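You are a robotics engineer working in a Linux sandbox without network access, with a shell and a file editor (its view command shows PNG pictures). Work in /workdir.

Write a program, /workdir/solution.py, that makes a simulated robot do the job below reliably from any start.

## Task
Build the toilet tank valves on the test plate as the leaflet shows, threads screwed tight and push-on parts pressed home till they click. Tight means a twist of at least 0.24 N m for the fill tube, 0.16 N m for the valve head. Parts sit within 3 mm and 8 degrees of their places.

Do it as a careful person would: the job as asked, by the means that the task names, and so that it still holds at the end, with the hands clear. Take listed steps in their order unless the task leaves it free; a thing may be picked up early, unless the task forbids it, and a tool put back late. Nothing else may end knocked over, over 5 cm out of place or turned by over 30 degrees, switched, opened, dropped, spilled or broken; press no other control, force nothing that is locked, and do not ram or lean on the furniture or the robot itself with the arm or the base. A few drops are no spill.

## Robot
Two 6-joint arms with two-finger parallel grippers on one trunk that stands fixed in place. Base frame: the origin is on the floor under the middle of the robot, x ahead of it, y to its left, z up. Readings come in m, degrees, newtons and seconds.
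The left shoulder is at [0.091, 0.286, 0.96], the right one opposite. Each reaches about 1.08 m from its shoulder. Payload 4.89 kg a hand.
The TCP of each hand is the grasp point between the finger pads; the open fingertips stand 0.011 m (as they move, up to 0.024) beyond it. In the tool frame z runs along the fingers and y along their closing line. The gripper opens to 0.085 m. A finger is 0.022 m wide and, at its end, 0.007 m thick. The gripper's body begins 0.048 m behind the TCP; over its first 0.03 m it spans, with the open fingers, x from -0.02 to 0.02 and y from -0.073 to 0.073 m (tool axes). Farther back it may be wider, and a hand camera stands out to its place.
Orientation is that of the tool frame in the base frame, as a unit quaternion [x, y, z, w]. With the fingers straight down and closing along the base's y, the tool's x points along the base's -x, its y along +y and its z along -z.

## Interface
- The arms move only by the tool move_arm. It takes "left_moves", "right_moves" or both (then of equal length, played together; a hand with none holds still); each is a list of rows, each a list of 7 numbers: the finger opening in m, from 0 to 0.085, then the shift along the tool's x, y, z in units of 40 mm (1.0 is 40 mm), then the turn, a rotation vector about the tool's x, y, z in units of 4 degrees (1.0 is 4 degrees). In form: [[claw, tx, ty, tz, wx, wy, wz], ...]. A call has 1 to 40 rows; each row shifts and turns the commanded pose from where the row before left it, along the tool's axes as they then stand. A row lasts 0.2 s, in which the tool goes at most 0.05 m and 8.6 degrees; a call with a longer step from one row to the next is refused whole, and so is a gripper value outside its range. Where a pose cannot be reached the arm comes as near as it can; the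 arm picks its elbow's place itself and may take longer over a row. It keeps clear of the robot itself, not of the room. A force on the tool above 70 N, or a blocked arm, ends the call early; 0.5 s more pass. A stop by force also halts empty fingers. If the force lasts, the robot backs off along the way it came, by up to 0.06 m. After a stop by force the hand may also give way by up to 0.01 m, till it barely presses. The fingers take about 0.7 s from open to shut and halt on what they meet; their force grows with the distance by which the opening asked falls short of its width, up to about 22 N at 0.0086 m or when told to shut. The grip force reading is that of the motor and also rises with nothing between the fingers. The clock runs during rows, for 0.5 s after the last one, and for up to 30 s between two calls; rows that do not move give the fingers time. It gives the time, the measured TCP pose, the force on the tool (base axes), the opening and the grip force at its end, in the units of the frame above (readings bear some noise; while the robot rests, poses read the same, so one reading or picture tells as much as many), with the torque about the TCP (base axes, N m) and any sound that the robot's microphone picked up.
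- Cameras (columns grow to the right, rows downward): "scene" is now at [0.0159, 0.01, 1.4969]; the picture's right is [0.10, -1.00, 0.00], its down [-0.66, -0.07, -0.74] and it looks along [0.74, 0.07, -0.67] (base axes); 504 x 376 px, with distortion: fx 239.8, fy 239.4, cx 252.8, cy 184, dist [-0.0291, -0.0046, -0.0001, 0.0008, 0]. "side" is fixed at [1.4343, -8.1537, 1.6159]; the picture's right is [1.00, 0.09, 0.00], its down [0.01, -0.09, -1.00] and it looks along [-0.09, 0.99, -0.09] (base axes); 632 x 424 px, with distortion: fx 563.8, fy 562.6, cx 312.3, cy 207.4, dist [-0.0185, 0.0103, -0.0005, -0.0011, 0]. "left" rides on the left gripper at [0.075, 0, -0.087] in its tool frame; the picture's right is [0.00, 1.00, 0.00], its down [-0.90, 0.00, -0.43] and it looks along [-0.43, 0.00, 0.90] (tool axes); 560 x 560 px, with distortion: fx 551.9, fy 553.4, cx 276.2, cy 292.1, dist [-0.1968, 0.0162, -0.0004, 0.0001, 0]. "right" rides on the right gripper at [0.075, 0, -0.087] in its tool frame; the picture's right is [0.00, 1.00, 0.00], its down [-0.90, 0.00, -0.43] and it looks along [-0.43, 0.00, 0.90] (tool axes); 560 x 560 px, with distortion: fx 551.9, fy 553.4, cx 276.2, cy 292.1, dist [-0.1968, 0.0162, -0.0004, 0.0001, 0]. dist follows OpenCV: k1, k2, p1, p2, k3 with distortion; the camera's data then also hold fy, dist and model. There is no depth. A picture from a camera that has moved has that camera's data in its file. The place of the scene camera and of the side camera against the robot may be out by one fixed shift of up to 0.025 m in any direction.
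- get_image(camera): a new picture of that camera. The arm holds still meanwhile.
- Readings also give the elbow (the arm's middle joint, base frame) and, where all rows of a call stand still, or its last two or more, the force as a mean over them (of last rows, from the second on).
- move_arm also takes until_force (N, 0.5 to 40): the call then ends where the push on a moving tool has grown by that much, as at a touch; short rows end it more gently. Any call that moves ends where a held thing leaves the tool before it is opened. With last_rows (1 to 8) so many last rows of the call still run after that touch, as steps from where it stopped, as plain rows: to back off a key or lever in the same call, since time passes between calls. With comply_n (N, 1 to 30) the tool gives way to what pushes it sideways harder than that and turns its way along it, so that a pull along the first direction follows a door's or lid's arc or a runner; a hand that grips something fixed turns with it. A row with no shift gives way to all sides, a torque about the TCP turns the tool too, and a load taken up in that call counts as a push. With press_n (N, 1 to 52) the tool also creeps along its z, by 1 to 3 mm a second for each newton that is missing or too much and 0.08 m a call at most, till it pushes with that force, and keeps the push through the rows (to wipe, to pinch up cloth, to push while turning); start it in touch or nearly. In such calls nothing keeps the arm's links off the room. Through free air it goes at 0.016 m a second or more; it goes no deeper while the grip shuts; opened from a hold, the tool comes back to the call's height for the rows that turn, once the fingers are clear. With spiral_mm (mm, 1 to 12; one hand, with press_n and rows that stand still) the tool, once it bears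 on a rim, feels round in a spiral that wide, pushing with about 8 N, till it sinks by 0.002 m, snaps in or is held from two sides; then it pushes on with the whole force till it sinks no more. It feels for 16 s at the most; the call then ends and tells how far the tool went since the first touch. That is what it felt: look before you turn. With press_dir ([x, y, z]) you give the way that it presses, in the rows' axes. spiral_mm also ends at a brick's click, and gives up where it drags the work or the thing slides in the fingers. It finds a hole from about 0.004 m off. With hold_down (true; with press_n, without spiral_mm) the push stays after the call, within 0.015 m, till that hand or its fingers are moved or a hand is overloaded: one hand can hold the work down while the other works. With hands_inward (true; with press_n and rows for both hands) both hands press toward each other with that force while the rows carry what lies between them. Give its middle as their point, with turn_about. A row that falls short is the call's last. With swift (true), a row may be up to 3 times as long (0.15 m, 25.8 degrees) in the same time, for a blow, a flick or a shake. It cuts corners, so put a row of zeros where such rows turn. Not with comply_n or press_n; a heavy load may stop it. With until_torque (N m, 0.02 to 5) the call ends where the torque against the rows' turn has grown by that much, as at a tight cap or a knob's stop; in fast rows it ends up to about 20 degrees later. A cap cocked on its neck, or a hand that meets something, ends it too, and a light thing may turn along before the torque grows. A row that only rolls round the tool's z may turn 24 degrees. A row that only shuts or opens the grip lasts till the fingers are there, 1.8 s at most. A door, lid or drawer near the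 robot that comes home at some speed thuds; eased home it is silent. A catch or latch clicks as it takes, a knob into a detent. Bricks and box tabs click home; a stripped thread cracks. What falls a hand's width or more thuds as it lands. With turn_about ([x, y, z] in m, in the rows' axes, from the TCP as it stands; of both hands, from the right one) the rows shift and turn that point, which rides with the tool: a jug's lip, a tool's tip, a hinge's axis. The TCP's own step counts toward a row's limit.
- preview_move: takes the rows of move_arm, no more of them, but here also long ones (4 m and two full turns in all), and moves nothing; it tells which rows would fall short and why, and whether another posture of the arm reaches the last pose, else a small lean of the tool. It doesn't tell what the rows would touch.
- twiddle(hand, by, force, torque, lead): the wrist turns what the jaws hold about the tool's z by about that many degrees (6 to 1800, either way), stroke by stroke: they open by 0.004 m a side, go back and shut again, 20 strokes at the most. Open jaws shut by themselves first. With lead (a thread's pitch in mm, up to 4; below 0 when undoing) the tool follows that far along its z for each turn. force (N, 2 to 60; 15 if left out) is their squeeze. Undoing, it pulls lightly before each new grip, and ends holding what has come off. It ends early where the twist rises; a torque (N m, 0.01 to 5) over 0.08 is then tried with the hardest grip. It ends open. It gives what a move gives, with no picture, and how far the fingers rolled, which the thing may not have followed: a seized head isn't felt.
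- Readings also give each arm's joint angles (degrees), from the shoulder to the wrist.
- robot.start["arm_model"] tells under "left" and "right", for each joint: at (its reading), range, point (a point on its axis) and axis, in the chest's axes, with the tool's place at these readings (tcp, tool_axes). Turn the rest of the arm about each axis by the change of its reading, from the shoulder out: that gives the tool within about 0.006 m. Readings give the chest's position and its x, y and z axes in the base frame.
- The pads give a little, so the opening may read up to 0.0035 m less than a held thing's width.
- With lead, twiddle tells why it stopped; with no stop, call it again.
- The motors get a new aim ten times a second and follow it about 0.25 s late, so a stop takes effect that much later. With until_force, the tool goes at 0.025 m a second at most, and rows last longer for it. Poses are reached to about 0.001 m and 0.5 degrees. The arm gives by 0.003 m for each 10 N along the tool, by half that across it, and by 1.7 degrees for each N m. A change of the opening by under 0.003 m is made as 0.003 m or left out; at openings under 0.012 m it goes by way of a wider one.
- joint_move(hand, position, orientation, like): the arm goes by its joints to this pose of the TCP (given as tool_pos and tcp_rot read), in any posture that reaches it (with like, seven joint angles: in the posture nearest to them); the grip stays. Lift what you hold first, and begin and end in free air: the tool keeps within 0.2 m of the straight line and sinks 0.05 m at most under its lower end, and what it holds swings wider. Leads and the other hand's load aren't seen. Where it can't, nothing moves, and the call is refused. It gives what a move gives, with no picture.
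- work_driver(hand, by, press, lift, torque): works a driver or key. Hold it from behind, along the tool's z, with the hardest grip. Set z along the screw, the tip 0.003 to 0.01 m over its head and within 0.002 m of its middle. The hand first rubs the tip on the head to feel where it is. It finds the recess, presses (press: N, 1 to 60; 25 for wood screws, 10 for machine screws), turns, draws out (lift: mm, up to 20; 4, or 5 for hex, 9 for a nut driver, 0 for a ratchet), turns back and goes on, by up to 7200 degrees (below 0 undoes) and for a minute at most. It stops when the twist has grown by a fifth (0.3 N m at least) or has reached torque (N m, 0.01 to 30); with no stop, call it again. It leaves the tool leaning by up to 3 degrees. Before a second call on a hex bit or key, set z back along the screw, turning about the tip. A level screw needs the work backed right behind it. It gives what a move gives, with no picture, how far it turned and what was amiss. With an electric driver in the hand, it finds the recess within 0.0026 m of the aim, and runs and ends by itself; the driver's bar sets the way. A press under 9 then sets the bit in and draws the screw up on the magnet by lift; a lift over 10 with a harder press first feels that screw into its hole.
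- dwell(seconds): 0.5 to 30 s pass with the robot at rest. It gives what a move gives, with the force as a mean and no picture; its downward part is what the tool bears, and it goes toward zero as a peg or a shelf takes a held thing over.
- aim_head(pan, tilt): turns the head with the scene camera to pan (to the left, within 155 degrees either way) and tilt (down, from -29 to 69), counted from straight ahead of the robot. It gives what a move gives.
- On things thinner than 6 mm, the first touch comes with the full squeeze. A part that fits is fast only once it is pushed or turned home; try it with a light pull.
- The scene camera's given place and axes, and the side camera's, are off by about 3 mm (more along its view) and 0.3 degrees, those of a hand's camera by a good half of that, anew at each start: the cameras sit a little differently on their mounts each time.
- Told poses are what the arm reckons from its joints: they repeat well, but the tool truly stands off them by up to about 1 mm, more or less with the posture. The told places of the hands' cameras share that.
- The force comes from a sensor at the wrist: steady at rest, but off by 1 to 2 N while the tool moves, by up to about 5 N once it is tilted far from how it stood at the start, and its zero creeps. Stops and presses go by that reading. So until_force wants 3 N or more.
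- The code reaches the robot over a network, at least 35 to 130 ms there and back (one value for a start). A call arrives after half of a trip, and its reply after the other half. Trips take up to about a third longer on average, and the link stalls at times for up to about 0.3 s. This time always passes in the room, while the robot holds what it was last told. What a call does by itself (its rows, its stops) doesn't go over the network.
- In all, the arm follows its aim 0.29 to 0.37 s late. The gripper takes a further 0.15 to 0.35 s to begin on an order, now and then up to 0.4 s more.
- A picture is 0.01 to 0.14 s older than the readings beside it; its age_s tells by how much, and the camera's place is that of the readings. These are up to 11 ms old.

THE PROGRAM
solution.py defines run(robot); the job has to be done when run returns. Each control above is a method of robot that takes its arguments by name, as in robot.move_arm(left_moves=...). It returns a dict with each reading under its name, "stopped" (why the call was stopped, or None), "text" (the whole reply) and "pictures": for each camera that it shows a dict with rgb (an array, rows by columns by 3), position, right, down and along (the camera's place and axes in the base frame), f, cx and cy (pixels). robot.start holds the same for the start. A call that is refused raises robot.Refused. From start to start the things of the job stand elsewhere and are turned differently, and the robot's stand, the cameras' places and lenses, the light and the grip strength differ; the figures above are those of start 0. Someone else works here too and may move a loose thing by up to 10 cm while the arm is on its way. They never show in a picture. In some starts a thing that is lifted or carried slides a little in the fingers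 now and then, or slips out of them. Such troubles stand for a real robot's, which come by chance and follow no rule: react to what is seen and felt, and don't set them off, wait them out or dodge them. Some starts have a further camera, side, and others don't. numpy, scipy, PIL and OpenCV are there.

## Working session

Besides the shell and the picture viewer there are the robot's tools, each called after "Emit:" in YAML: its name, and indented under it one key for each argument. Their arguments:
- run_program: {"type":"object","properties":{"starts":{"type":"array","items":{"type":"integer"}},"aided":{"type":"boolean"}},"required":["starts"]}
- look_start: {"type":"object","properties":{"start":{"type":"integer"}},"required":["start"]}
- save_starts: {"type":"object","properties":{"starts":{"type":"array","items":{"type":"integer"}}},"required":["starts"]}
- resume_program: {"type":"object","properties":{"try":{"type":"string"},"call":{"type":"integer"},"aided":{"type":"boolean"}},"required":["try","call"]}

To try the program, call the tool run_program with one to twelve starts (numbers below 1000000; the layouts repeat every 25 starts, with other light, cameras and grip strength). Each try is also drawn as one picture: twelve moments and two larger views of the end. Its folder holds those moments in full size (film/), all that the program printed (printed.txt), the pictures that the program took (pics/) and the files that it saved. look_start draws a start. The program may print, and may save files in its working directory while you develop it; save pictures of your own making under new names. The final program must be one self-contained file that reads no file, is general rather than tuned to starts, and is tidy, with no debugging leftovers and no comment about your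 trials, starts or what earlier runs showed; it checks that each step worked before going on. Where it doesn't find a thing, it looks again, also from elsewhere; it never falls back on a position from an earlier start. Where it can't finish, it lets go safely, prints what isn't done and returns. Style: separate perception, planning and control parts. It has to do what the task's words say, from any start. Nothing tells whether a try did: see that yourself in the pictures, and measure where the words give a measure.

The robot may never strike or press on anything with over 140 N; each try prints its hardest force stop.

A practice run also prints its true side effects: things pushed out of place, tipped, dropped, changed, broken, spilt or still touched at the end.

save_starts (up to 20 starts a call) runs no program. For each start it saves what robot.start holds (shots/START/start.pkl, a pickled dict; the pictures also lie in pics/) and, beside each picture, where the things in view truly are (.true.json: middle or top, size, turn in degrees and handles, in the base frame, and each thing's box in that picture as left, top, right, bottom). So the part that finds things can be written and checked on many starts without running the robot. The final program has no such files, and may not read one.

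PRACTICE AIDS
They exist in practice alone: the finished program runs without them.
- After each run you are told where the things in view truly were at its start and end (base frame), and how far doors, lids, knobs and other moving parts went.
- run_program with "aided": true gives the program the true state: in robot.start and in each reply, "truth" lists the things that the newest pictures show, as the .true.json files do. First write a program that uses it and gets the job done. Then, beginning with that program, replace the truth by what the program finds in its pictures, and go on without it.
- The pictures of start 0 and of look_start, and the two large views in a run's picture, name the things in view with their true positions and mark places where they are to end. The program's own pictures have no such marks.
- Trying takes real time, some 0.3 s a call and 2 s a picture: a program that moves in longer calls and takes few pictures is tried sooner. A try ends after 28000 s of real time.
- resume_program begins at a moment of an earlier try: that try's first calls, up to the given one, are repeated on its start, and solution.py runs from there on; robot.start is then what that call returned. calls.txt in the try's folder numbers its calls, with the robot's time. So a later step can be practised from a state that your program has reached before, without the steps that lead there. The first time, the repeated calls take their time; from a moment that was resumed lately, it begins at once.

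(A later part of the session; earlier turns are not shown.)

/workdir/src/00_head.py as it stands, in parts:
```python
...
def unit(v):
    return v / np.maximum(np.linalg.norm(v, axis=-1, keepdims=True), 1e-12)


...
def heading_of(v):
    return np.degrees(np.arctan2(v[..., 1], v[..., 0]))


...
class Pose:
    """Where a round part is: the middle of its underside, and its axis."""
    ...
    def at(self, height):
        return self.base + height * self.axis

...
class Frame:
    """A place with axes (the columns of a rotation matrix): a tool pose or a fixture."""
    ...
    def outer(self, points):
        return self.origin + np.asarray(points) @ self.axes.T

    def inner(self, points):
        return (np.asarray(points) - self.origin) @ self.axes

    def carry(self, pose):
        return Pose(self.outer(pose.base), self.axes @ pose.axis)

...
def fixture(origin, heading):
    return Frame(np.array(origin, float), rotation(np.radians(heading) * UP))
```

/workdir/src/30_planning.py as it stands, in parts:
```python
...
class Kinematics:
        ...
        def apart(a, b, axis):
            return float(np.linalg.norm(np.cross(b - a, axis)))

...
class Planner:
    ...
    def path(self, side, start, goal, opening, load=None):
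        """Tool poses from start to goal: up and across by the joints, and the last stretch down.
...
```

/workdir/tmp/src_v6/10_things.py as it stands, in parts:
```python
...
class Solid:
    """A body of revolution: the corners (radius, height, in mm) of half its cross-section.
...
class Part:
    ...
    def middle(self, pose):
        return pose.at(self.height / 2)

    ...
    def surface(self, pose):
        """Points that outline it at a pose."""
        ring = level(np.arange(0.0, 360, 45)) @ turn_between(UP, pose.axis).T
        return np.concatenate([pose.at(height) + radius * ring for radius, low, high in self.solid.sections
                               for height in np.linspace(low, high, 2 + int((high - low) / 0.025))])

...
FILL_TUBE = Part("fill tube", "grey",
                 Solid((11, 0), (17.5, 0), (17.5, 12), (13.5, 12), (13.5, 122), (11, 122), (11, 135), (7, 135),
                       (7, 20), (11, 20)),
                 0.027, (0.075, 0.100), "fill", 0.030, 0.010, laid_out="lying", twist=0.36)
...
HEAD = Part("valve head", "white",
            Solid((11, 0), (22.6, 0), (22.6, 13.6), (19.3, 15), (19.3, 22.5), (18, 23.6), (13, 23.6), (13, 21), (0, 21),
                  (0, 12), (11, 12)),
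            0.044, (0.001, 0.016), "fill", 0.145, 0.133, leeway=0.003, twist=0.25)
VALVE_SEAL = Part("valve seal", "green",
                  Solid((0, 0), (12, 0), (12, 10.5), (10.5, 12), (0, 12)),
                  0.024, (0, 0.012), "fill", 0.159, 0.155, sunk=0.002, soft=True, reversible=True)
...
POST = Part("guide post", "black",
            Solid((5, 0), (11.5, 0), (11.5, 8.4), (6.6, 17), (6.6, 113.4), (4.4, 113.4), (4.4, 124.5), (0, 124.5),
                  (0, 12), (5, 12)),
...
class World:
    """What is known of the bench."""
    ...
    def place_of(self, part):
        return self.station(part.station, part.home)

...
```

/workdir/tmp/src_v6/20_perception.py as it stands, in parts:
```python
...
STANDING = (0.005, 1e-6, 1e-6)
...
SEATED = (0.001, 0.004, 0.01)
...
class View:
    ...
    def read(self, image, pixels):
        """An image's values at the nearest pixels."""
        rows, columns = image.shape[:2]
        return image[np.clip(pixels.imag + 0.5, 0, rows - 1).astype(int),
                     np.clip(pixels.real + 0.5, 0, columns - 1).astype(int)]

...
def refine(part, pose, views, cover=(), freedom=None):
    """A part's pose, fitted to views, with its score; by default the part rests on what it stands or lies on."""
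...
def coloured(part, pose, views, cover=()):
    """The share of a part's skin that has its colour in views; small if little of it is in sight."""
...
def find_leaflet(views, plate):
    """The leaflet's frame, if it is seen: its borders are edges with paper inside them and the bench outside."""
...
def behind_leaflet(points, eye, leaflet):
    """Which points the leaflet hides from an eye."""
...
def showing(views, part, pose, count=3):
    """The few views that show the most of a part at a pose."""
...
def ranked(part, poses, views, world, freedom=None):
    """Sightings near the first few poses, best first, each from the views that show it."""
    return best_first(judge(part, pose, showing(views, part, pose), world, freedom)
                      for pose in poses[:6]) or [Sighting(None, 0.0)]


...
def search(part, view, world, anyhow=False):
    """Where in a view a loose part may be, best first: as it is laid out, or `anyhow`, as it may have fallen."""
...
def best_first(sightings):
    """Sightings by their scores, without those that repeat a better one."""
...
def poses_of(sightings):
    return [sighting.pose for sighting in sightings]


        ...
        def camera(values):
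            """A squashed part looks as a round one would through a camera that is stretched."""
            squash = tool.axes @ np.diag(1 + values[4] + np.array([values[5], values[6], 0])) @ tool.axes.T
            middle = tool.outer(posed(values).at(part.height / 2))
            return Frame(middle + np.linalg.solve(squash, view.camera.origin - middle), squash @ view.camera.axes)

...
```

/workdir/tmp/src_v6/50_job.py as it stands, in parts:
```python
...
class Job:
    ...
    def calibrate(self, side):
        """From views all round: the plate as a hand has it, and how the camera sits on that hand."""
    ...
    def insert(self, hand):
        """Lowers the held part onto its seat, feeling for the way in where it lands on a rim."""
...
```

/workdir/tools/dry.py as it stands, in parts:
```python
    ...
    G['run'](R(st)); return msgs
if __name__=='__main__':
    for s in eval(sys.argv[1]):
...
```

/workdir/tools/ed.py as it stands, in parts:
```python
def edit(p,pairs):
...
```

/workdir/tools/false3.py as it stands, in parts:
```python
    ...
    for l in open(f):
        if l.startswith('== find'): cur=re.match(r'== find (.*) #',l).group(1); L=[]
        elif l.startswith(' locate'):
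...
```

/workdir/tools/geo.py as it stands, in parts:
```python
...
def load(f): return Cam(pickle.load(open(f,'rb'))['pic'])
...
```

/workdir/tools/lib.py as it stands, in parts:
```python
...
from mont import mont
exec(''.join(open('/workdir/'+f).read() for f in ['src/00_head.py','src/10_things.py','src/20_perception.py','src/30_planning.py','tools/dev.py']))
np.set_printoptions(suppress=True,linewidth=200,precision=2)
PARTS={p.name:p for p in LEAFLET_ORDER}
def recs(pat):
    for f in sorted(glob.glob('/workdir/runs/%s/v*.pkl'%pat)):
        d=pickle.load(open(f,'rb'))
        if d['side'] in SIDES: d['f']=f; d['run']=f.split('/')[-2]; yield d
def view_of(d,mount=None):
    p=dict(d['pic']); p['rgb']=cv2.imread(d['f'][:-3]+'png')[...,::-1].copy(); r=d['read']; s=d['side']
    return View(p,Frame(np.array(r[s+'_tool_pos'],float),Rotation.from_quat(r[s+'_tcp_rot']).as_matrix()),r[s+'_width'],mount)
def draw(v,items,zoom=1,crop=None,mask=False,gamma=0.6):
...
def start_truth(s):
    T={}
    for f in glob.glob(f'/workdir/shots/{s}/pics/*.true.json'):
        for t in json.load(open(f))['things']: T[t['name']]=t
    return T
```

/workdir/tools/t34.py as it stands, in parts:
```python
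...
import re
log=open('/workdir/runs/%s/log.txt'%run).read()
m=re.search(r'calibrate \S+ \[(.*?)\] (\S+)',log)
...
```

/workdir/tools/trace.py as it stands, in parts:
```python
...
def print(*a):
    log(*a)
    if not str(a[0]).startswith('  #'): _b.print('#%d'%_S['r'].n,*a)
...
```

View /workdir/tmp/m.png

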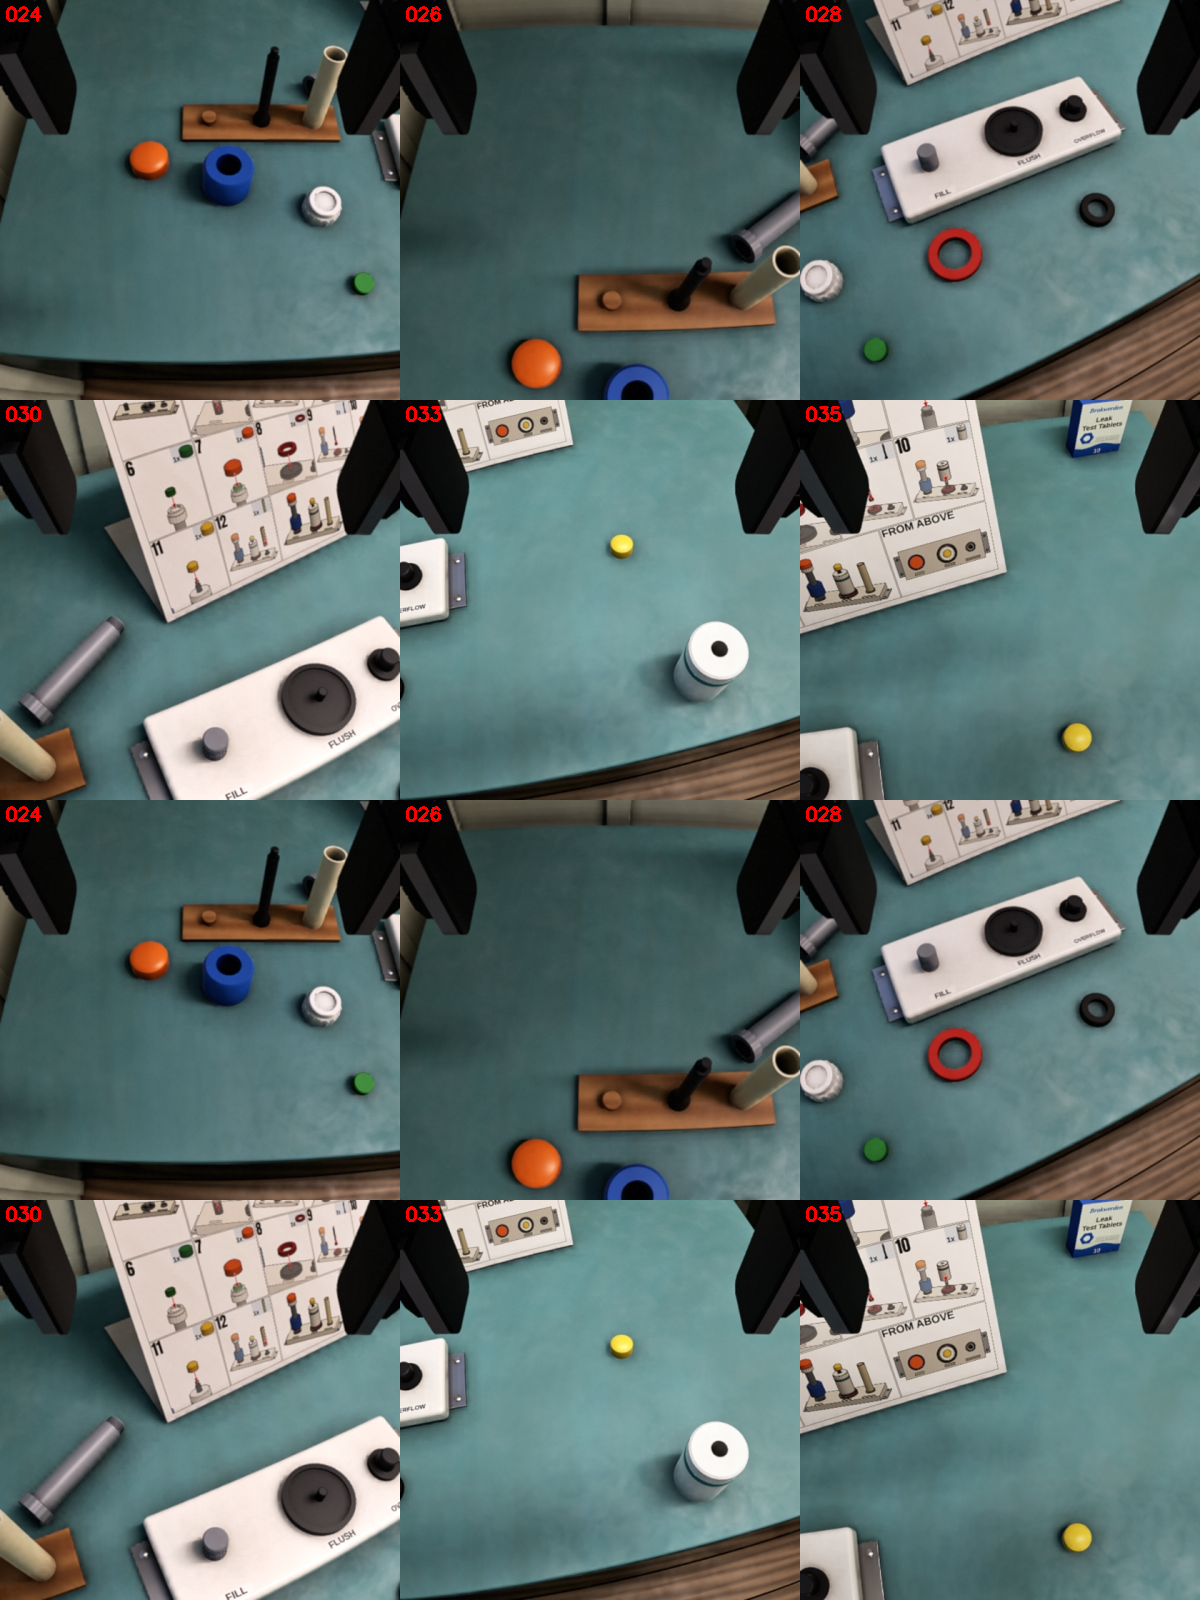

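```bash
cd /workdir && cat > tools/t35.py <<'EOF'
from lib import *
import re
run,name=sys.argv[1],sys.argv[2]; part=PARTS[name]
ds=[d for d in recs(run) if d['tag']=='survey']
log=open('/workdir/runs/%s/log.txt'%run).read()
ms=re.findall(r'calibrate \S+ \[(.*?)\] (\S+) \[(.*?)\]',log)
plate=fixture(np.array(ms[0][0].split(),float)/1e3,float(ms[0][1]))
vs=[view_of(d) for d in ds]; w=World(plate)
w.leaflet=find_leaflet(vs,plate); print('leaflet',plate.inner(w.leaflet.origin),heading_of(w.leaflet.axes[:,0]))
C=[]
for d,v in zip(ds,vs):
    r=search(part,v,w); C+=r
    for s in r: print(d['f'][-7:-4],'%.2f'%s.score,plate.inner(s.pose.base)*1e3,s.pose.axis*100)
for s in ranked(part,poses_of(best_first(C)),vs,w):
    sh=showing(vs,part,s.pose)
    print('ranked %.2f'%s.score,plate.inner(s.pose.base)*1e3,s.pose.axis*100,[(ds[vs.index(v)]['f'][-7:-4],round(refine(part,s.pose,[v]).score,2),round(coloured(part,s.pose,[v]),2),round(behind_leaflet(part.surface(s.pose),v.camera.origin,w.leaflet).mean(),2)) for v in sh])
EOF
python tools/t35.py 031_start70 "fill tube"; python tools/t35.py 031_start75 "valve head"
```

```text
leaflet [ 0.19 -0.13 -0.03] 7.990000000000001
024 0.26 [ 44.73 267.63  -7.36] [ 87.38 -48.45  -4.18]
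024 0.18 [180.33 201.94  -7.89] [-93.32  35.69  -4.24]
026 0.77 [105.45 242.01  -9.46] [ 55.47 -83.2   -0.67]
026 0.27 [ 94.05 252.8   -7.93] [ 61.08 -79.09  -3.89]
028 0.27 [177.08  82.35 -13.93] [ -3.15 -99.85   4.44]
028 0.21 [193.43  -9.24  -8.96] [ -4.58 -99.88  -1.65]
030 0.66 [103.43 244.46 -12.7 ] [ 52.31 -85.17   3.14]
030 0.43 [170.58 127.48  -8.07] [-49.62  86.75  -3.47]
033 0.42 [ 205.38 -204.31   -6.09] [  8.92 -99.41  -6.16]
033 0.23 [ 212.39 -336.02   -6.84] [ 6.73 99.61 -5.71]
035 0.24 [ 214.36 -203.68   -7.67] [-23.94  97.01  -4.05]
035 0.21 [ 211.07 -204.55   -8.47] [  4.54 -99.84  -3.31]
ranked 0.53 [103.87 243.86  -6.48] [ 55.43 -83.11  -4.47] [('030', np.float64(0.52), 1.0, np.float64(0.0)), ('026', np.float64(0.78), 1.0, np.float64(0.0))]
ranked 0.46 [105.53 245.61 -16.1 ] [ 51.52 -85.59   4.36] [('030', np.float64(0.66), 1.0, np.float64(0.0)), ('026', np.float64(0.39), np.float64(0.86), np.float64(0.0))]
ranked 0.34 [170.77 127.56  -8.33] [-49.49  86.82  -3.61] [('030', np.float64(0.45), 1.0, np.float64(0.0)), ('026', np.float64(0.22), np.float64(0.96), np.float64(0.0))]
ranked 0.23 [ 94.3  252.14  -9.03] [ 60.83 -79.3   -3.31] [('030', np.float64(0.36), 1.0, np.float64(0.0)), ('026', np.float64(0.38), np.float64(0.85), np.float64(0.0))]
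ranked 0.19 [ 207.88 -204.64   -7.24] [  6.12 -99.68  -5.19] [('035', np.float64(0.42), 1.0, np.float64(0.32)), ('033', np.float64(0.42), 1.0, np.float64(0.32)), ('028', np.float64(0.33), 1.0, np.float64(0.32))]
ranked 0.19 [175.47  82.13 -16.29] [ -2.13 -99.75   6.78] [('030', np.float64(0.29), 1.0, np.float64(0.34)), ('028', np.float64(0.49), 1.0, np.float64(0.34))]
leaflet [ 0.15 -0.16 -0.03] 12.01
021 0.69 [-84.76 435.21 -26.  ] [ -0.  -0. 100.]
021 0.38 [-77.24 436.7  -26.  ] [  0.   0. 100.]
025 0.27 [-168.65  -26.75  -26.  ] [ -0.  -0. 100.]
025 0.25 [-151.32  -14.75  -26.  ] [  0.   0. 100.]
030 0.12 [ 190.78 -347.23  -26.  ] [  0.   0. 100.]
032 0.11 [ 169.84 -218.57  -26.  ] [ -0.  -0. 100.]
ranked 0.70 [-84.74 435.22 -26.  ] [ -0.  -0. 100.] [('021', np.float64(0.69), np.float64(0.83), np.float64(0.0))]
ranked 0.45 [-77.93 435.61 -26.  ] [  0.   0. 100.] [('021', np.float64(0.46), np.float64(0.94), np.float64(0.0))]
ranked 0.28 [-152.18  -14.27  -26.  ] [  0.   0. 100.] [('025', np.float64(0.28), 1.0, np.float64(0.0))]
ranked 0.26 [-168.95  -26.13  -26.  ] [ -0.  -0. 100.] [('025', np.float64(0.28), 1.0, np.float64(0.0))]
ranked 0.09 [ 169.43 -219.44  -26.  ] [ -0.  -0. 100.] [('032', np.float64(0.23), np.float64(0.79), np.float64(0.45)), ('030', np.float64(0.23), np.float64(0.9), np.float64(0.45)), ('025', np.float64(0.16), np.float64(0.74), np.float64(0.45))]
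ranked 0.09 [ 190.89 -347.06  -26.  ] [  0.   0. 100.] [('032', np.float64(0.14), np.float64(0.85), np.float64(0.34)), ('030', np.float64(0.27), 1.0, np.float64(0.34)), ('025', np.float64(0.15), np.float64(0.78), np.float64(0.34))]
```

```bash
cd /workdir && cat >> tools/lib.py <<'EOF'
def replay(run):
    """plate and a view maker with the mounts as the run had them"""
    import re
    cache='/workdir/runs/%s/mounts.pk'%run
    if not os.path.exists(cache):
        log=open('/workdir/runs/%s/log.txt'%run).read(); ms=re.findall(r'calibrate \S+ \[(.*?)\] (\S+) \[(.*?)\]',log)
        ds=[d for d in recs(run) if d['tag']=='plate']; M={}
        for side,m in (('right',ms[0]),('left',ms[-1])):
            p,mt,_=calibrate([view_of(d) for d in ds if d['side']==side],fixture(np.array(m[0].split(),float)/1e3,float(m[1])))
            M[side]=(p.origin,p.axes,mt.origin,mt.axes)
        pickle.dump(M,open(cache,'wb'))
    M=pickle.load(open(cache,'rb')); plate=Frame(*M['right'][:2])
    def mk(d):
        s=d['side']; off=plate.origin-M[s][0]
        d=dict(d,pic=dict(d['pic'],position=np.array(d['pic']['position'])+off),read=dict(d['read'],**{s+'_tool_pos':np.array(d['read'][s+'_tool_pos'])+off}))
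        return view_of(d,Frame(*M[s][2:]))
    return plate,mk
EOF
sed -i 's/^vs=\[view_of(d) for d in ds\]; w=World(plate)/plate,mk=replay(run); vs=[mk(d) for d in ds]; w=World(plate)/; s/round(refine/float("%.2f"%refine/; s/\[v\]).score,2),round(coloured(part,s.pose,\[v\]),2),round(behind_leaflet(part.surface(s.pose),v.camera.origin,w.leaflet).mean(),2))/[v]).score),"%.2f"%coloured(part,s.pose,[v]),"%.2f"%behind_leaflet(part.surface(s.pose),v.camera.origin,w.leaflet).mean())/' tools/t35.py
python tools/t35.py 031_start70 "fill tube"; python tools/t35.py 031_start75 "valve head"
```

```text
leaflet [ 0.19 -0.12 -0.03] 9.993213941599736
024 0.39 [172.87 200.09  -6.78] [-90.93  41.26  -5.36]
024 0.30 [185.6  193.73  -7.69] [-90.42  42.5   -4.14]
026 0.49 [105.09 243.65 -10.55] [ 59.24 -80.57   0.15]
026 0.27 [ 92.77 254.94  -7.64] [ 60.67 -79.38  -4.31]
028 0.26 [173.9   83.89 -13.68] [ -3.18 -99.86   4.15]
028 0.21 [194.61  -7.4   -8.4 ] [ -6.97 -99.71  -3.18]
030 0.66 [102.46 245.52 -13.44] [ 52.27 -85.2    2.93]
030 0.42 [ 92.83 255.04  -8.99] [ 54.34 -83.94  -1.  ]
033 0.23 [ 213.22 -336.4    -7.05] [ 6.94 99.61 -5.39]
033 0.23 [ 214.29 -206.22   -9.8 ] [ 13.34 -99.1   -1.31]
035 0.48 [ 194.55 -207.53   -6.61] [ 20.25 -97.75  -5.9 ]
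035 0.24 [ 215.87 -204.58   -7.64] [-24.32  96.91  -4.11]
ranked 0.44 [ 193.39 -208.02   -4.26] [ 20.96 -97.49  -7.48] [('035', 0.48, '1.00', '0.00'), ('033', 0.56, '1.00', '0.00'), ('028', 0.35, '1.00', '0.00')]
ranked 0.38 [104.73 246.66 -17.  ] [ 51.27 -85.74   4.42] [('030', 0.63, '1.00', '0.00'), ('026', 0.37, '0.87', '0.00')]
ranked 0.36 [103.24 244.69  -8.12] [ 57.55 -81.75  -2.2 ] [('030', 0.54, '0.98', '0.00'), ('026', 0.78, '1.00', '0.00')]
ranked 0.33 [ 92.83 254.98  -8.18] [ 54.54 -83.8   -1.79] [('030', 0.42, '1.00', '0.00'), ('026', 0.26, '0.79', '0.00')]
ranked 0.11 [172.59 200.44  -6.29] [-90.97  41.05  -6.19] [('030', 0.07, '0.46', '0.00'), ('026', 0.04, '0.43', '0.00'), ('024', 0.39, '1.00', '0.00')]
ranked 0.08 [186.4  193.12  -8.4 ] [-90.29  42.81  -3.89] [('030', 0.06, '0.40', '0.00'), ('026', 0.04, '0.42', '0.00'), ('024', 0.3, '1.00', '0.00')]
leaflet [ 0.15 -0.16 -0.03] 12.003283543535154
021 0.41 [-82.54 434.94 -26.  ] [ -0.   0. 100.]
021 0.31 [-93.58 434.35 -26.  ] [  0.   0. 100.]
025 0.26 [-154.26  -13.63  -26.  ] [  0.   0. 100.]
025 0.26 [-170.15  -25.27  -26.  ] [ -0.  -0. 100.]
030 0.09 [ 188.57 -348.61  -26.  ] [ -0.  -0. 100.]
032 0.11 [ 170.08 -219.75  -26.  ] [ -0.  -0. 100.]
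ranked 0.40 [-82.57 434.91 -26.  ] [ -0.   0. 100.] [('021', 0.4, '0.92', '0.00')]
ranked 0.31 [-93.44 434.29 -26.  ] [ -0.  -0. 100.] [('021', 0.31, '0.69', '0.00')]
ranked 0.28 [-155.02  -12.78  -26.  ] [  0.   0. 100.] [('025', 0.28, '1.00', '0.00')]
ranked 0.26 [-170.53  -24.49  -26.  ] [ -0.  -0. 100.] [('025', 0.26, '1.00', '0.00')]
ranked 0.10 [ 170.1  -220.94  -26.  ] [ -0.  -0. 100.] [('032', 0.23, '0.78', '0.47'), ('030', 0.24, '0.89', '0.47'), ('025', 0.19, '0.81', '0.47')]
ranked 0.08 [ 189.61 -348.51  -26.  ] [ -0.  -0. 100.] [('032', 0.14, '0.82', '0.34'), ('030', 0.26, '1.00', '0.34'), ('025', 0.07, '0.72', '0.34')]
```

```bash
cd /workdir && cat > tools/t36.py <<'EOF'
# chart benchmark: margin of the true place over the best wrong one
from lib import *
import re,lib
def founds(run):
    F={}; cur=None
    for l in open('/workdir/runs/%s/log.txt'%run):
        if l.startswith('== find'): cur=re.match(r'== find (.*) #',l).group(1)
        elif l.startswith(' found') and cur not in F:
            g=re.findall(r'\[(.*?)\]',l); F[cur]=(np.array(g[0].split(),float)/1e3,unit(np.array(g[1].split(),float)))
    return F
if __name__=='__main__':
    runs=sorted(r.split('/')[-1] for p in ('028','029','030','031') for r in glob.glob('/workdir/runs/%s_*'%p))[int(sys.argv[1])::2]
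    names=sys.argv[3].split(',') if len(sys.argv)>3 else list(PARTS)
    out=[]
    for run in runs:
        try: plate,mk=replay(run)
        except Exception as e: print(run,e); continue
        vs=[mk(d) for d in recs(run) if d['tag']=='survey']; w=World(plate); F=founds(run)
        c='/workdir/runs/%s/leaf.pk'%run
        if not os.path.exists(c):
            l=find_leaflet(vs,plate); pickle.dump((l.origin,l.axes),open(c,'wb'))
        w.leaflet=Frame(*pickle.load(open(c,'rb')))
        T={PARTS[n]:plate.carry(Pose(*F[n])) for n in F}
        for n in names:
            part=PARTS[n]
            if part not in T: continue
            w.poses={p:q for p,q in T.items() if p is not part}; t=time.time()
            r=ranked(part,poses_of(best_first(s for v in vs for s in search(part,v,w))),vs,w)
            good=[s for s in r if s.pose and part.apart(s.pose,T[part])<0.012 and s.pose.axis@T[part].axis>0.9]; bad=[s for s in r if s not in good and (s.pose is None or part.apart(s.pose,T[part])>0.03)]
            out.append((run,n,good[0].score if good else 0,part.apart(good[0].pose,T[part]) if good else 1,bad[0].score if bad else 0,time.time()-t))
    pickle.dump(out,open('/workdir/tmp/bench_%s_%s.pk'%(sys.argv[2],sys.argv[1]),'wb'))
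EOF
cat > tools/t36s.py <<'EOF'
import pickle,sys,numpy as np
for tag in sys.argv[1:]:
    o=sum([pickle.load(open('/workdir/tmp/bench_%s_%d.pk'%(tag,i),'rb')) for i in (0,1)],[])
    for n in dict.fromkeys(r[1] for r in o):
        a=np.array([r[2:] for r in o if r[1]==n]); f=lambda v,q:' '.join('%.2f'%x for x in np.percentile(v,q))
        print('%-4s %-15s n%d true %s | false %s | margin %s | err %s | t %.1f'%(tag,n,len(a),f(a[:,0],[0,5,25,50]),f(a[:,2],[50,95,100]),f(a[:,0]-a[:,2],[0,5,25]),f(a[:,1]*1e3,[50,95]),a[:,3].mean()),[r[0][4:].replace('start','') for r in o if r[1]==n and r[2]-r[4]<0.1])
EOF
cat > tools/b36.sh <<'EOF'
#!/bin/bash
cd /workdir; OMP_NUM_THREADS=1 python tools/t36.py 0 "$@" & OMP_NUM_THREADS=1 python tools/t36.py 1 "$@"; wait; python tools/t36s.py $1
EOF
chmod +x tools/b36.sh; time tools/b36.sh A
```

```text
Traceback (most recent call last):
  File "/workdir/tools/t36.py", line 29, in <module>
    good=[s for s in r if s.pose and part.apart(s.pose,T[part])<0.012 and s.pose.axis@T[part].axis>0.9]; bad=[s for s in r if s not in good and (s.pose is None or part.apart(s.pose,T[part])>0.03)]
                                                                                                                              ^^^^^^^^^^^^^
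  File "<string>", line 12, in __eq__
  File "<string>", line 12, in __eq__
ValueError: The truth value of an array with more than one element is ambiguous. Use a.any() or a.all()
Traceback (most recent call last):
  File "/workdir/tools/t36.py", line 29, in <module>
    good=[s for s in r if s.pose and part.apart(s.pose,T[part])<0.012 and s.pose.axis@T[part].axis>0.9]; bad=[s for s in r if s not in good and (s.pose is None or part.apart(s.pose,T[part])>0.03)]
                                                                                                                              ^^^^^^^^^^^^^
  File "<string>", line 12, in __eq__
  File "<string>", line 12, in __eq__
ValueError: The truth value of an array with more than one element is ambiguous. Use a.any() or a.all()
Traceback (most recent call last):
  File "/workdir/tools/t36s.py", line 3, in <module>
    o=sum([pickle.load(open('/workdir/tmp/bench_%s_%d.pk'%(tag,i),'rb')) for i in (0,1)],[])
                       ~~~~^^^^^^^^^^^^^^^^^^^^^^^^^^^^^^^^^^^^^^^^^^^^
FileNotFoundError: [Errno 2] No such file or directory: '/workdir/tmp/bench_A_0.pk'

real	0m4.970s
user	0m8.695s
sys	0m0.549s
```

```bash
cd /workdir && sed -i 's/if s not in good and (s.pose is None/if (s.pose is None/' tools/t36.py && time tools/b36.sh A
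```

```text
A    shank gasket    n47 true 0.72 0.81 0.87 0.93 | false 0.23 0.34 0.48 | margin 0.42 0.55 0.63 | err 0.51 1.00 | t 1.2 []
A    fill tube       n47 true 0.00 0.40 0.64 0.69 | false 0.38 0.56 0.73 | margin -0.73 -0.04 0.24 | err 1.49 5.16 | t 4.0 ['44', '68', '70', '78', '53']
A    float cup       n46 true 0.70 0.77 0.90 0.92 | false 0.00 0.00 0.00 | margin 0.70 0.77 0.90 | err 0.61 1.41 | t 0.5 []
A    valve head      n47 true 0.39 0.41 0.67 0.78 | false 0.13 0.22 0.28 | margin 0.18 0.25 0.55 | err 0.68 4.34 | t 1.2 []
A    valve seal      n46 true 0.65 0.72 0.80 0.86 | false 0.00 0.23 0.30 | margin 0.45 0.62 0.74 | err 0.51 1.03 | t 0.4 []
A    valve cap       n46 true 0.70 0.81 0.94 0.97 | false 0.35 0.40 0.42 | margin 0.37 0.47 0.58 | err 0.54 1.00 | t 1.0 []
A    flush seal      n46 true 0.79 0.88 0.92 0.95 | false 0.00 0.03 0.06 | margin 0.77 0.87 0.92 | err 0.42 0.95 | t 0.4 []
A    guide post      n46 true 0.54 0.63 0.71 0.75 | false 0.07 0.22 0.25 | margin 0.42 0.50 0.59 | err 0.63 1.37 | t 1.0 []
A    flush canister  n46 true 0.64 0.67 0.75 0.79 | false 0.16 0.20 0.21 | margin 0.49 0.53 0.60 | err 0.45 0.96 | t 1.2 []
A    stop knob       n46 true 0.76 0.87 0.91 0.94 | false 0.02 0.11 0.23 | margin 0.72 0.79 0.86 | err 0.47 1.08 | t 0.8 []
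A    overflow tube   n45 true 0.49 0.66 0.77 0.84 | false 0.28 0.39 0.47 | margin 0.25 0.30 0.49 | err 0.44 0.98 | t 1.0 []
real	6m12.591s
user	11m35.883s
sys	0m2.834s
```

```bash
cd /workdir && python - <<'EOF'
import pickle
o=sum([pickle.load(open('/workdir/tmp/bench_A_%d.pk'%i,'rb')) for i in (0,1)],[])
for r in sorted((r for r in o if r[1] in('fill tube','valve head')),key=lambda r:r[2]-r[4])[:14]: print(r[0],r[1],'%.2f %.0f %.2f'%(r[2],r[3]*1e3,r[4]))
EOF
for r in 030_start68 031_start78 029_start53; do python tools/t35.py $r "fill tube" | grep ranked | head -3; grep -m1 -A8 "find fill" runs/$r/log.txt | grep -m1 found; done
```

```text
031_start78 fill tube 0.00 1000 0.73
029_start53 fill tube 0.00 1000 0.72
031_start70 fill tube 0.38 5 0.44
030_start68 fill tube 0.44 3 0.45
028_start44 fill tube 0.61 1 0.56
029_start44 fill tube 0.70 2 0.57
031_start77 fill tube 0.66 1 0.48
029_start45 valve head 0.39 3 0.21
029_start55 valve head 0.39 7 0.19
030_start65 fill tube 0.64 1 0.44
031_start79 fill tube 0.60 1 0.38
030_start69 fill tube 0.69 1 0.46
029_start50 valve head 0.43 5 0.20
031_start73 fill tube 0.67 2 0.44
ranked 0.45 [ 273.51 -337.63   -8.94] [-19.26  98.1   -2.22] [('038', 0.37, '1.00', '0.19'), ('036', 0.53, '1.00', '0.19')]
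ranked 0.44 [ 16.62 198.79  -9.  ] [ 91.85 -39.52  -1.2 ] [('033', 0.38, '0.75', '0.00'), ('031', 0.54, '0.88', '0.00')]
ranked 0.37 [ 271.23 -328.37   -8.53] [-19.54  98.05  -2.19] [('038', 0.35, '1.00', '0.19'), ('036', 0.44, '1.00', '0.19')]
 found 1 views score 0.66 [ 15.7 199.1  -8.9] [ 93.2 -36.2  -2.6] 
ranked 0.73 [-118.95  240.52   -6.44] [94.18 33.05 -6.21] [('027', 0.71, '1.00', '0.00'), ('023', 0.76, '1.00', '0.00')]
ranked 0.44 [ 190.43 -132.96   -6.85] [ 62.03 -78.38  -2.88] [('033', 0.53, '1.00', '0.28'), ('027', 0.45, '1.00', '0.28')]
ranked 0.34 [  4.34 177.68  -4.86] [-95.31 -29.45  -6.91] [('027', 0.55, '1.00', '0.00'), ('023', 0.45, '1.00', '0.00')]
 found 1 views score 0.76 [-118.8  240.2   -5.8] [94.1 33.  -7.1] 
ranked 0.72 [-117.89  240.48   -8.77] [94.14 33.38 -4.87] [('027', 0.68, '1.00', '0.00'), ('023', 0.82, '1.00', '0.00')]
ranked 0.45 [-127.15  245.27  -10.62] [94.37 33.04 -1.79] [('027', 0.51, '1.00', '0.00'), ('023', 0.46, '0.97', '0.00')]
ranked 0.37 [ -2.85 187.15  -3.5 ] [-93.17 -34.94  -9.96] [('027', 0.42, '1.00', '0.00'), ('023', 0.48, '0.97', '0.00')]
 found 1 views score 0.77 [-119.   240.3   -4.6] [94.2 33.2 -4.9] 
```

```bash
cd /workdir && sed -i 's/T={PARTS\[n\]:plate.carry(Pose(\*F\[n\])) for n in F}/T={PARTS[n]:Pose(plate.outer(F[n][0]),F[n][1]) for n in F}/' tools/t36.py && cat > tools/t37.py <<'EOF'
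from lib import *
from t36 import founds
ims=[]
for run,num in eval(sys.argv[1]):
    plate,mk=replay(run); d=[d for d in recs(run) if int(d['f'][-7:-4])==num or d['tag']==num][0]; v=mk(d); part=PARTS[sys.argv[2]]
    F=founds(run)[part.name]; s=refine(part,Pose(plate.outer(F[0]),F[1]),[v]); print(run,'%.2f'%s.score,plate.inner(s.pose.base)*1e3,s.pose.axis*100)
    ims.append(draw(v,[(part.solid,s.pose)],2,(part.middle(s.pose),160),gamma=0.8))
cv2.imwrite('/workdir/tmp/m.png',np.vstack([np.hstack(ims[i:i+2]) for i in range(0,len(ims),2)]))
EOF
python tools/t37.py "[('031_start72','close fill tube'),('031_start76','close fill tube'),('031_start77','close fill tube'),('030_start60','close fill tube')]" "fill tube"
```

```text
031_start72 0.60 [-33.6  442.28  -6.32] [-84.93 -52.5   -5.55]
031_start76 0.80 [-182.7   341.59   -5.86] [31.51 94.8  -4.54]
031_start77 0.68 [-122.04  382.79   -4.16] [67.73 73.43 -4.65]
030_start60 0.81 [-127.29  349.66   -4.3 ] [18.31 98.16 -5.49]
```

View /workdir/tmp/m.png

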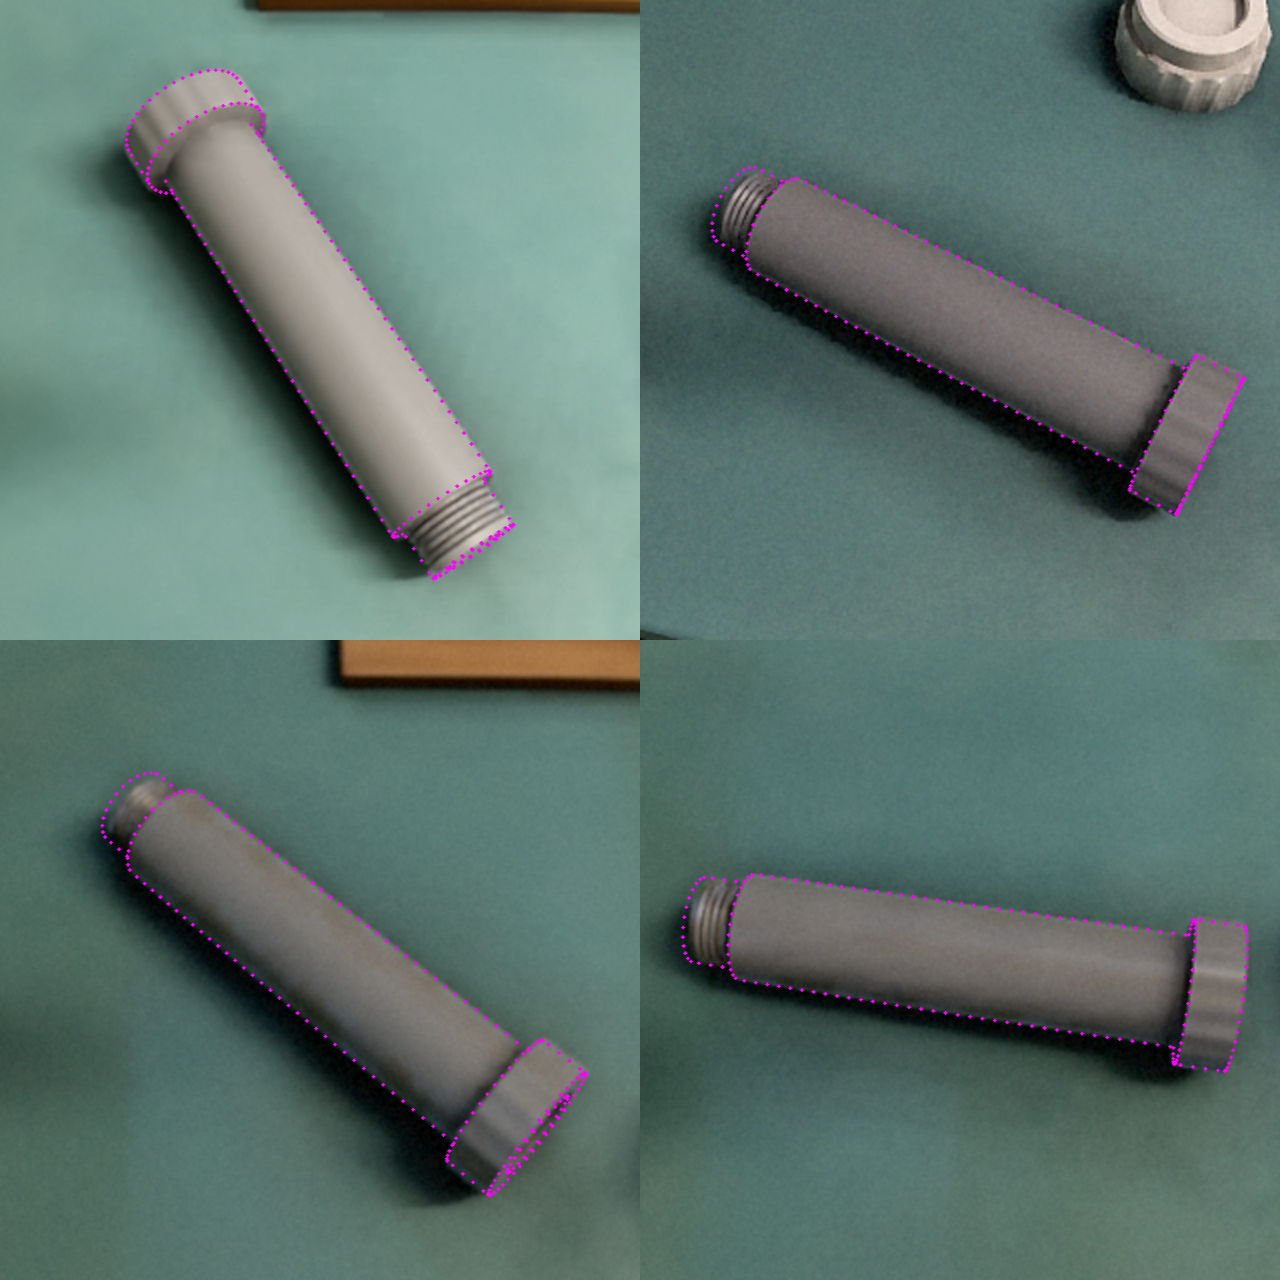

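```bash
cd /workdir && cat > tools/t38.py <<'EOF'
from lib import *
from t36 import founds
import dataclasses
print(start_truth(100)['fill tube'])
data=[]
for run in sorted(r.split('/')[-1] for p in ('029','030','031') for r in glob.glob('/workdir/runs/%s_*'%p))[::2]:
    log=open('/workdir/runs/%s/log.txt'%run).read()
    if 'fill tube: it' in log or run[-2:] in('69','44','70'): continue
    plate,mk=replay(run); F=founds(run)['fill tube']; pose=Pose(plate.outer(F[0]),F[1]); ds=list(recs(run))
    vs=[mk([d for d in ds if d['tag']==t][0]) for t in ('close fill tube','hover fill tube')]+showing([mk(d) for d in ds if d['tag']=='survey'],FILL_TUBE,pose,2)
    data.append([plate,vs,pose])
def make(p):
    fr,fh,br,be,tr,L=p
    return dataclasses.replace(FILL_TUBE,solid=Solid((11,0),(fr,0),(fr,fh),(br,fh),(br,be),(tr,be),(tr,L),(7,L),(7,20),(11,20)))
def ev(p,upd=False):
    part=make(p); S=[];Z=[]
    for it in data:
        s=refine(part,it[2],it[1],(),(0.005,0.005,0.05)); S.append(s.score); Z.append((it[0].inner(s.pose.base)[2]*1e3,it[0].inner(s.pose.at(0.122))[2]*1e3))
        if upd: it[2]=s.pose
    return np.mean(S),np.mean(Z,0),np.std(Z,0)
p=np.array([17.5,12,13.5,122,11,135.]); ev(p,True); best=ev(p,True); print(len(data),p,best)
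for step in (0.8,0.4,0.2):
    for i in range(6):
        for sg in (1,-1):
            while True:
                q=p.copy(); q[i]+=sg*step; r=ev(q)
                if r[0]>best[0]+0.0015: p,best=q,r
                else: break
    best=ev(p,True); print(p,best,flush=True)
EOF
time python tools/t38.py
```

```text
{'name': 'fill tube', 'centre': [0.698, 0.077, 0.756], 'size': [0.036, 0.036, 0.135], 'yaw': 96.0, 'tilt': 92, 'foot_top_z': [0.735, 0.776], 'box': [-35, 188, 93, 243]}
15 [ 17.5  12.   13.5 122.   11.  135. ] (np.float64(0.6738883879661182), array([ -7.18, -13.45]), array([0.91, 1.07]))
[ 18.3  12.   13.5 122.8   9.4 135. ] (np.float64(0.7418608650065562), array([ -7.99, -13.29]), array([0.7 , 0.67]))
[ 18.3  12.   13.5 123.2   9.8 135. ] (np.float64(0.7503856098782973), array([ -8.05, -13.32]), array([0.55, 0.7 ]))
[ 17.9  12.2  13.5 123.2   9.8 135. ] (np.float64(0.7589516734632563), array([ -7.68, -13.3 ]), array([0.54, 0.7 ]))
real	1m28.158s
user	1m27.628s
sys	0m0.712s
```

```bash
cd /workdir && python - <<'EOF'
import sys; sys.path.insert(0,'/workdir/tools')
from ed import edit
edit('src/10_things.py',[('''Solid((11, 0), (17.5, 0), (17.5, 12), (13.5, 12), (13.5, 122), (11, 122), (11, 135), (7, 135),''','''Solid((11, 0), (18, 0), (18, 12), (13.5, 12), (13.5, 123), (9.8, 123), (9.8, 135), (7, 135),''')])
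EOF
cat > tools/t39.py <<'EOF'
from lib import *
from t36 import founds
import dataclasses
for name in sys.argv[1].split(','):
    part0=PARTS[name]; print(start_truth(100).get(name))
    data=[]
    for run in sorted(r.split('/')[-1] for p in ('029','030','031') for r in glob.glob('/workdir/runs/%s_*'%p))[::2]:
        log=open('/workdir/runs/%s/log.txt'%run).read()
        if name+': it' in log or name not in founds(run) or 'missing '+name in log: continue
        plate,mk=replay(run); F=founds(run)[name]; pose=Pose(plate.outer(F[0]),F[1]); ds=list(recs(run))
        vs=[mk([d for d in ds if d['tag']==t+name][0]) for t in ('close ','hover ')]+showing([mk(d) for d in ds if d['tag']=='survey'],part0,pose,1)
        data.append([vs,pose,STANDING])
        data.append([[mk([d for d in ds if d['tag']=='fitted '+name][-1])],World(plate).place_of(part0),SEATED])
    C=(part0.solid.corners*1000).round(2); keys=[(a,v) for a in (0,1) for v in np.unique(C[:,a]) if v>0]
    def make(p):
        D=C.copy()
        for (a,v),x in zip(keys,p): D[C[:,a]==v,a]=x
        return dataclasses.replace(part0,solid=Solid(*D,marks=part0.solid.marks*1000)),D
    def ev(p,upd=False):
        part=make(p)[0]; S=[]
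        for it in data:
            s=refine(part,it[1],it[0],(),it[2]); S.append(s.score)
            if upd: it[1]=s.pose
        return np.mean(S[::2])*0.7+0.3*np.mean(S[1::2])
    p=np.array([v for _,v in keys]); ev(p,True); best=ev(p,True); print(name,len(data),C.tolist(),best)
    for step in (0.6,0.3):
        for i in range(len(p)):
            for sg in (1,-1):
                for _ in range(4):
                    q=p.copy(); q[i]+=sg*step; r=ev(q)
                    if r>best+0.002: p,best=q,r
                    else: break
        best=ev(p,True); print(make(p)[1].round(1).tolist(),best,flush=True)
EOF
(OMP_NUM_THREADS=1 python tools/t39.py "valve head,valve seal" > tmp/dA.txt 2>&1 &) ; OMP_NUM_THREADS=1 python tools/t39.py "guide post,flush canister" > tmp/dB.txt 2>&1; sleep 5; cat tmp/dA.txt tmp/dB.txt
```

```text
{'name': 'valve head', 'centre': [0.782, 0.364, 0.753], 'size': [0.044, 0.044, 0.026], 'yaw': 69.0, 'tilt': 0, 'foot_top_z': [0.74, 0.766], 'box': [325, 275, 377, 330]}
valve head 34 [[11.0, 0.0], [22.6, 0.0], [22.6, 13.6], [19.3, 15.0], [19.3, 22.5], [18.0, 23.6], [13.0, 23.6], [13.0, 21.0], [0.0, 21.0], [0.0, 12.0], [11.0, 12.0]] 0.7000567636847296
[[11.0, 0.0], [22.6, 0.0], [22.6, 13.6], [19.9, 15.0], [19.9, 22.5], [19.2, 23.6], [13.0, 23.6], [13.0, 21.0], [0.0, 21.0], [0.0, 12.0], [11.0, 12.0]] 0.7902268727185725
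[[11.0, 0.0], [22.3, 0.0], [22.3, 13.6], [19.9, 15.0], [19.9, 22.5], [19.2, 23.9], [13.0, 23.9], [13.0, 21.0], [0.0, 21.0], [0.0, 12.0], [11.0, 12.0]] 0.8050883498642873
{'name': 'valve seal', 'centre': [0.768, 0.26, 0.746], 'size': [0.024, 0.024, 0.012], 'yaw': -27.0, 'tilt': 0, 'foot_top_z': [0.74, 0.752], 'box': [218, 270, 247, 301]}
valve seal 34 [[0.0, 0.0], [12.0, 0.0], [12.0, 10.5], [10.5, 12.0], [0.0, 12.0]] 0.8086483462525415
[[0.0, 0.0], [12.0, 0.0], [12.0, 10.5], [8.7, 12.0], [0.0, 12.0]] 0.8493490578190619
[[0.0, 0.0], [11.7, 0.0], [11.7, 10.8], [8.7, 12.0], [0.0, 12.0]] 0.8544879246561651
{'name': 'guide post', 'centre': [0.92, 0.25, 0.81], 'size': [0.023, 0.024, 0.125], 'yaw': -90.0, 'tilt': 0, 'foot_top_z': [0.748, 0.873], 'box': [208, 416, 240, 525]}
guide post 36 [[5.0, 0.0], [11.5, 0.0], [11.5, 8.4], [6.6, 17.0], [6.6, 113.4], [4.4, 113.4], [4.4, 124.5], [0.0, 124.5], [0.0, 12.0], [5.0, 12.0]] 0.7606254635356114
[[5.0, 0.0], [11.5, 0.0], [11.5, 8.4], [6.6, 17.0], [6.6, 113.4], [4.4, 113.4], [4.4, 124.5], [0.0, 124.5], [0.0, 12.0], [5.0, 12.0]] 0.7616068779130011
[[5.0, 0.0], [11.8, 0.0], [11.8, 8.4], [6.6, 17.0], [6.6, 113.4], [4.1, 113.4], [4.1, 124.5], [0.0, 124.5], [0.0, 12.0], [5.0, 12.0]] 0.7899281759713135
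{'name': 'flush canister', 'centre': [0.694, -0.071, 0.782], 'size': [0.055, 0.055, 0.085], 'yaw': -165.0, 'tilt': 0, 'foot_top_z': [0.74, 0.825]}
flush canister 36 [[7.5, 0.0], [27.0, 0.0], [28.2, 1.0], [28.2, 83.0], [26.0, 85.2], [7.5, 85.2]] 0.8040857886533246
[[7.5, 0.0], [27.0, 0.0], [28.2, 1.0], [28.2, 82.4], [26.0, 85.2], [7.5, 85.2]] 0.8080794918898436
[[7.5, 0.0], [27.0, 0.0], [28.2, 1.0], [28.2, 82.4], [26.0, 85.2], [7.5, 85.2]] 0.8081071479876152
```

```bash
cd /workdir && python - <<'EOF'
import sys; sys.path.insert(0,'/workdir/tools')
from ed import edit
edit('src/10_things.py',[('''            Solid((11, 0), (22.6, 0), (22.6, 13.6), (19.3, 15), (19.3, 22.5), (18, 23.6), (13, 23.6), (13, 21), (0, 21),
                  (0, 12), (11, 12)),''','''            Solid((11, 0), (22.3, 0), (22.3, 13.6), (19.9, 15), (19.9, 22.5), (19.2, 23.9), (13, 23.9), (13, 21),
                  (0, 21), (0, 12), (11, 12)),'''),
('Solid((0, 0), (12, 0), (12, 10.5), (10.5, 12), (0, 12))','Solid((0, 0), (11.8, 0), (11.8, 10.7), (8.7, 12), (0, 12))'),
('Solid((5, 0), (11.5, 0), (11.5, 8.4), (6.6, 17), (6.6, 113.4), (4.4, 113.4), (4.4, 124.5), (0, 124.5),','Solid((5, 0), (11.8, 0), (11.8, 8.4), (6.6, 17), (6.6, 113.4), (4.1, 113.4), (4.1, 124.5), (0, 124.5),')])
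EOF
(OMP_NUM_THREADS=1 python tools/t39.py "shank gasket,stop knob,valve cap" > tmp/dA.txt 2>&1 &) ; OMP_NUM_THREADS=1 python tools/t39.py "flush seal,overflow tube,float cup" > tmp/dB.txt 2>&1; sleep 15; cat tmp/dA.txt tmp/dB.txt | grep -v "^{"; tools/b36.sh B "fill tube,valve head"
```

```text
shank gasket 34 [[11.8, 0.0], [21.0, 0.0], [21.0, 7.0], [19.3, 9.3], [11.8, 9.3]] 0.7782158861538061
[[11.8, 0.0], [21.0, 0.0], [21.0, 7.0], [18.7, 9.3], [11.8, 9.3]] 0.7815252877556642
[[11.8, 0.0], [21.0, 0.0], [21.0, 6.7], [18.4, 9.3], [11.8, 9.3]] 0.7874622282232653
stop knob 36 [[5.0, 0.0], [14.2, 0.0], [14.2, 12.8], [11.6, 16.4], [5.0, 18.0], [0.0, 18.0], [0.0, 12.0], [5.0, 12.0]] 0.9110303191031073
[[5.0, 0.0], [14.2, 0.0], [14.2, 12.8], [11.6, 16.4], [5.0, 18.0], [0.0, 18.0], [0.0, 12.0], [5.0, 12.0]] 0.9121374684891003
[[5.0, 0.0], [13.9, 0.0], [13.9, 14.0], [11.6, 16.4], [5.0, 18.0], [0.0, 18.0], [0.0, 12.0], [5.0, 12.0]] 0.9539330596370972
valve cap 34 [[20.0, 0.0], [23.8, 0.0], [23.8, 16.5], [19.0, 21.0], [10.0, 23.0], [0.0, 23.0], [0.0, 18.0], [20.0, 18.0]] 0.9358256288830289
[[20.0, 0.0], [23.8, 0.0], [23.8, 15.9], [19.0, 21.0], [10.0, 23.0], [0.0, 23.0], [0.0, 18.0], [20.0, 18.0]] 0.9488512437881195
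flush seal 34 [[18.7, 0.0], [30.0, 0.0], [30.0, 8.5], [18.7, 8.5]] 0.8829413139472294
[[18.7, 0.0], [30.0, 0.0], [30.0, 9.1], [18.7, 9.1]] 0.896800683326771
[[18.7, 0.0], [30.0, 0.0], [30.0, 9.1], [18.7, 9.1]] 0.8968519462960912
overflow tube 36 [[11.3, 0.0], [13.7, 0.0], [13.7, 120.0], [11.3, 120.0]] 0.8627366683023294
[[11.3, 0.0], [13.7, 0.0], [13.7, 120.0], [11.3, 120.0]] 0.8636578323992068
[[11.3, 0.0], [13.7, 0.0], [13.7, 119.7], [11.3, 119.7]] 0.867265214776602
float cup 36 [[14.1, 0.0], [27.0, 0.0], [28.9, 2.0], [28.9, 42.6], [26.0, 48.0], [14.1, 48.0]] 0.8281096575249349
[[14.1, 0.0], [27.0, 0.0], [28.9, 2.0], [28.9, 42.6], [26.0, 48.0], [14.1, 48.0]] 0.8266041446164744
[[14.1, 0.0], [27.0, 0.0], [28.9, 1.7], [28.9, 42.6], [26.0, 48.0], [14.1, 48.0]] 0.8294864114823884
B    fill tube       n47 true 0.44 0.65 0.70 0.76 | false 0.40 0.46 0.59 | margin 0.02 0.21 0.32 | err 1.77 3.90 | t 4.5 ['68']
B    valve head      n47 true 0.59 0.64 0.78 0.86 | false 0.11 0.24 0.34 | margin 0.43 0.48 0.63 | err 0.63 1.75 | t 1.1 []
```

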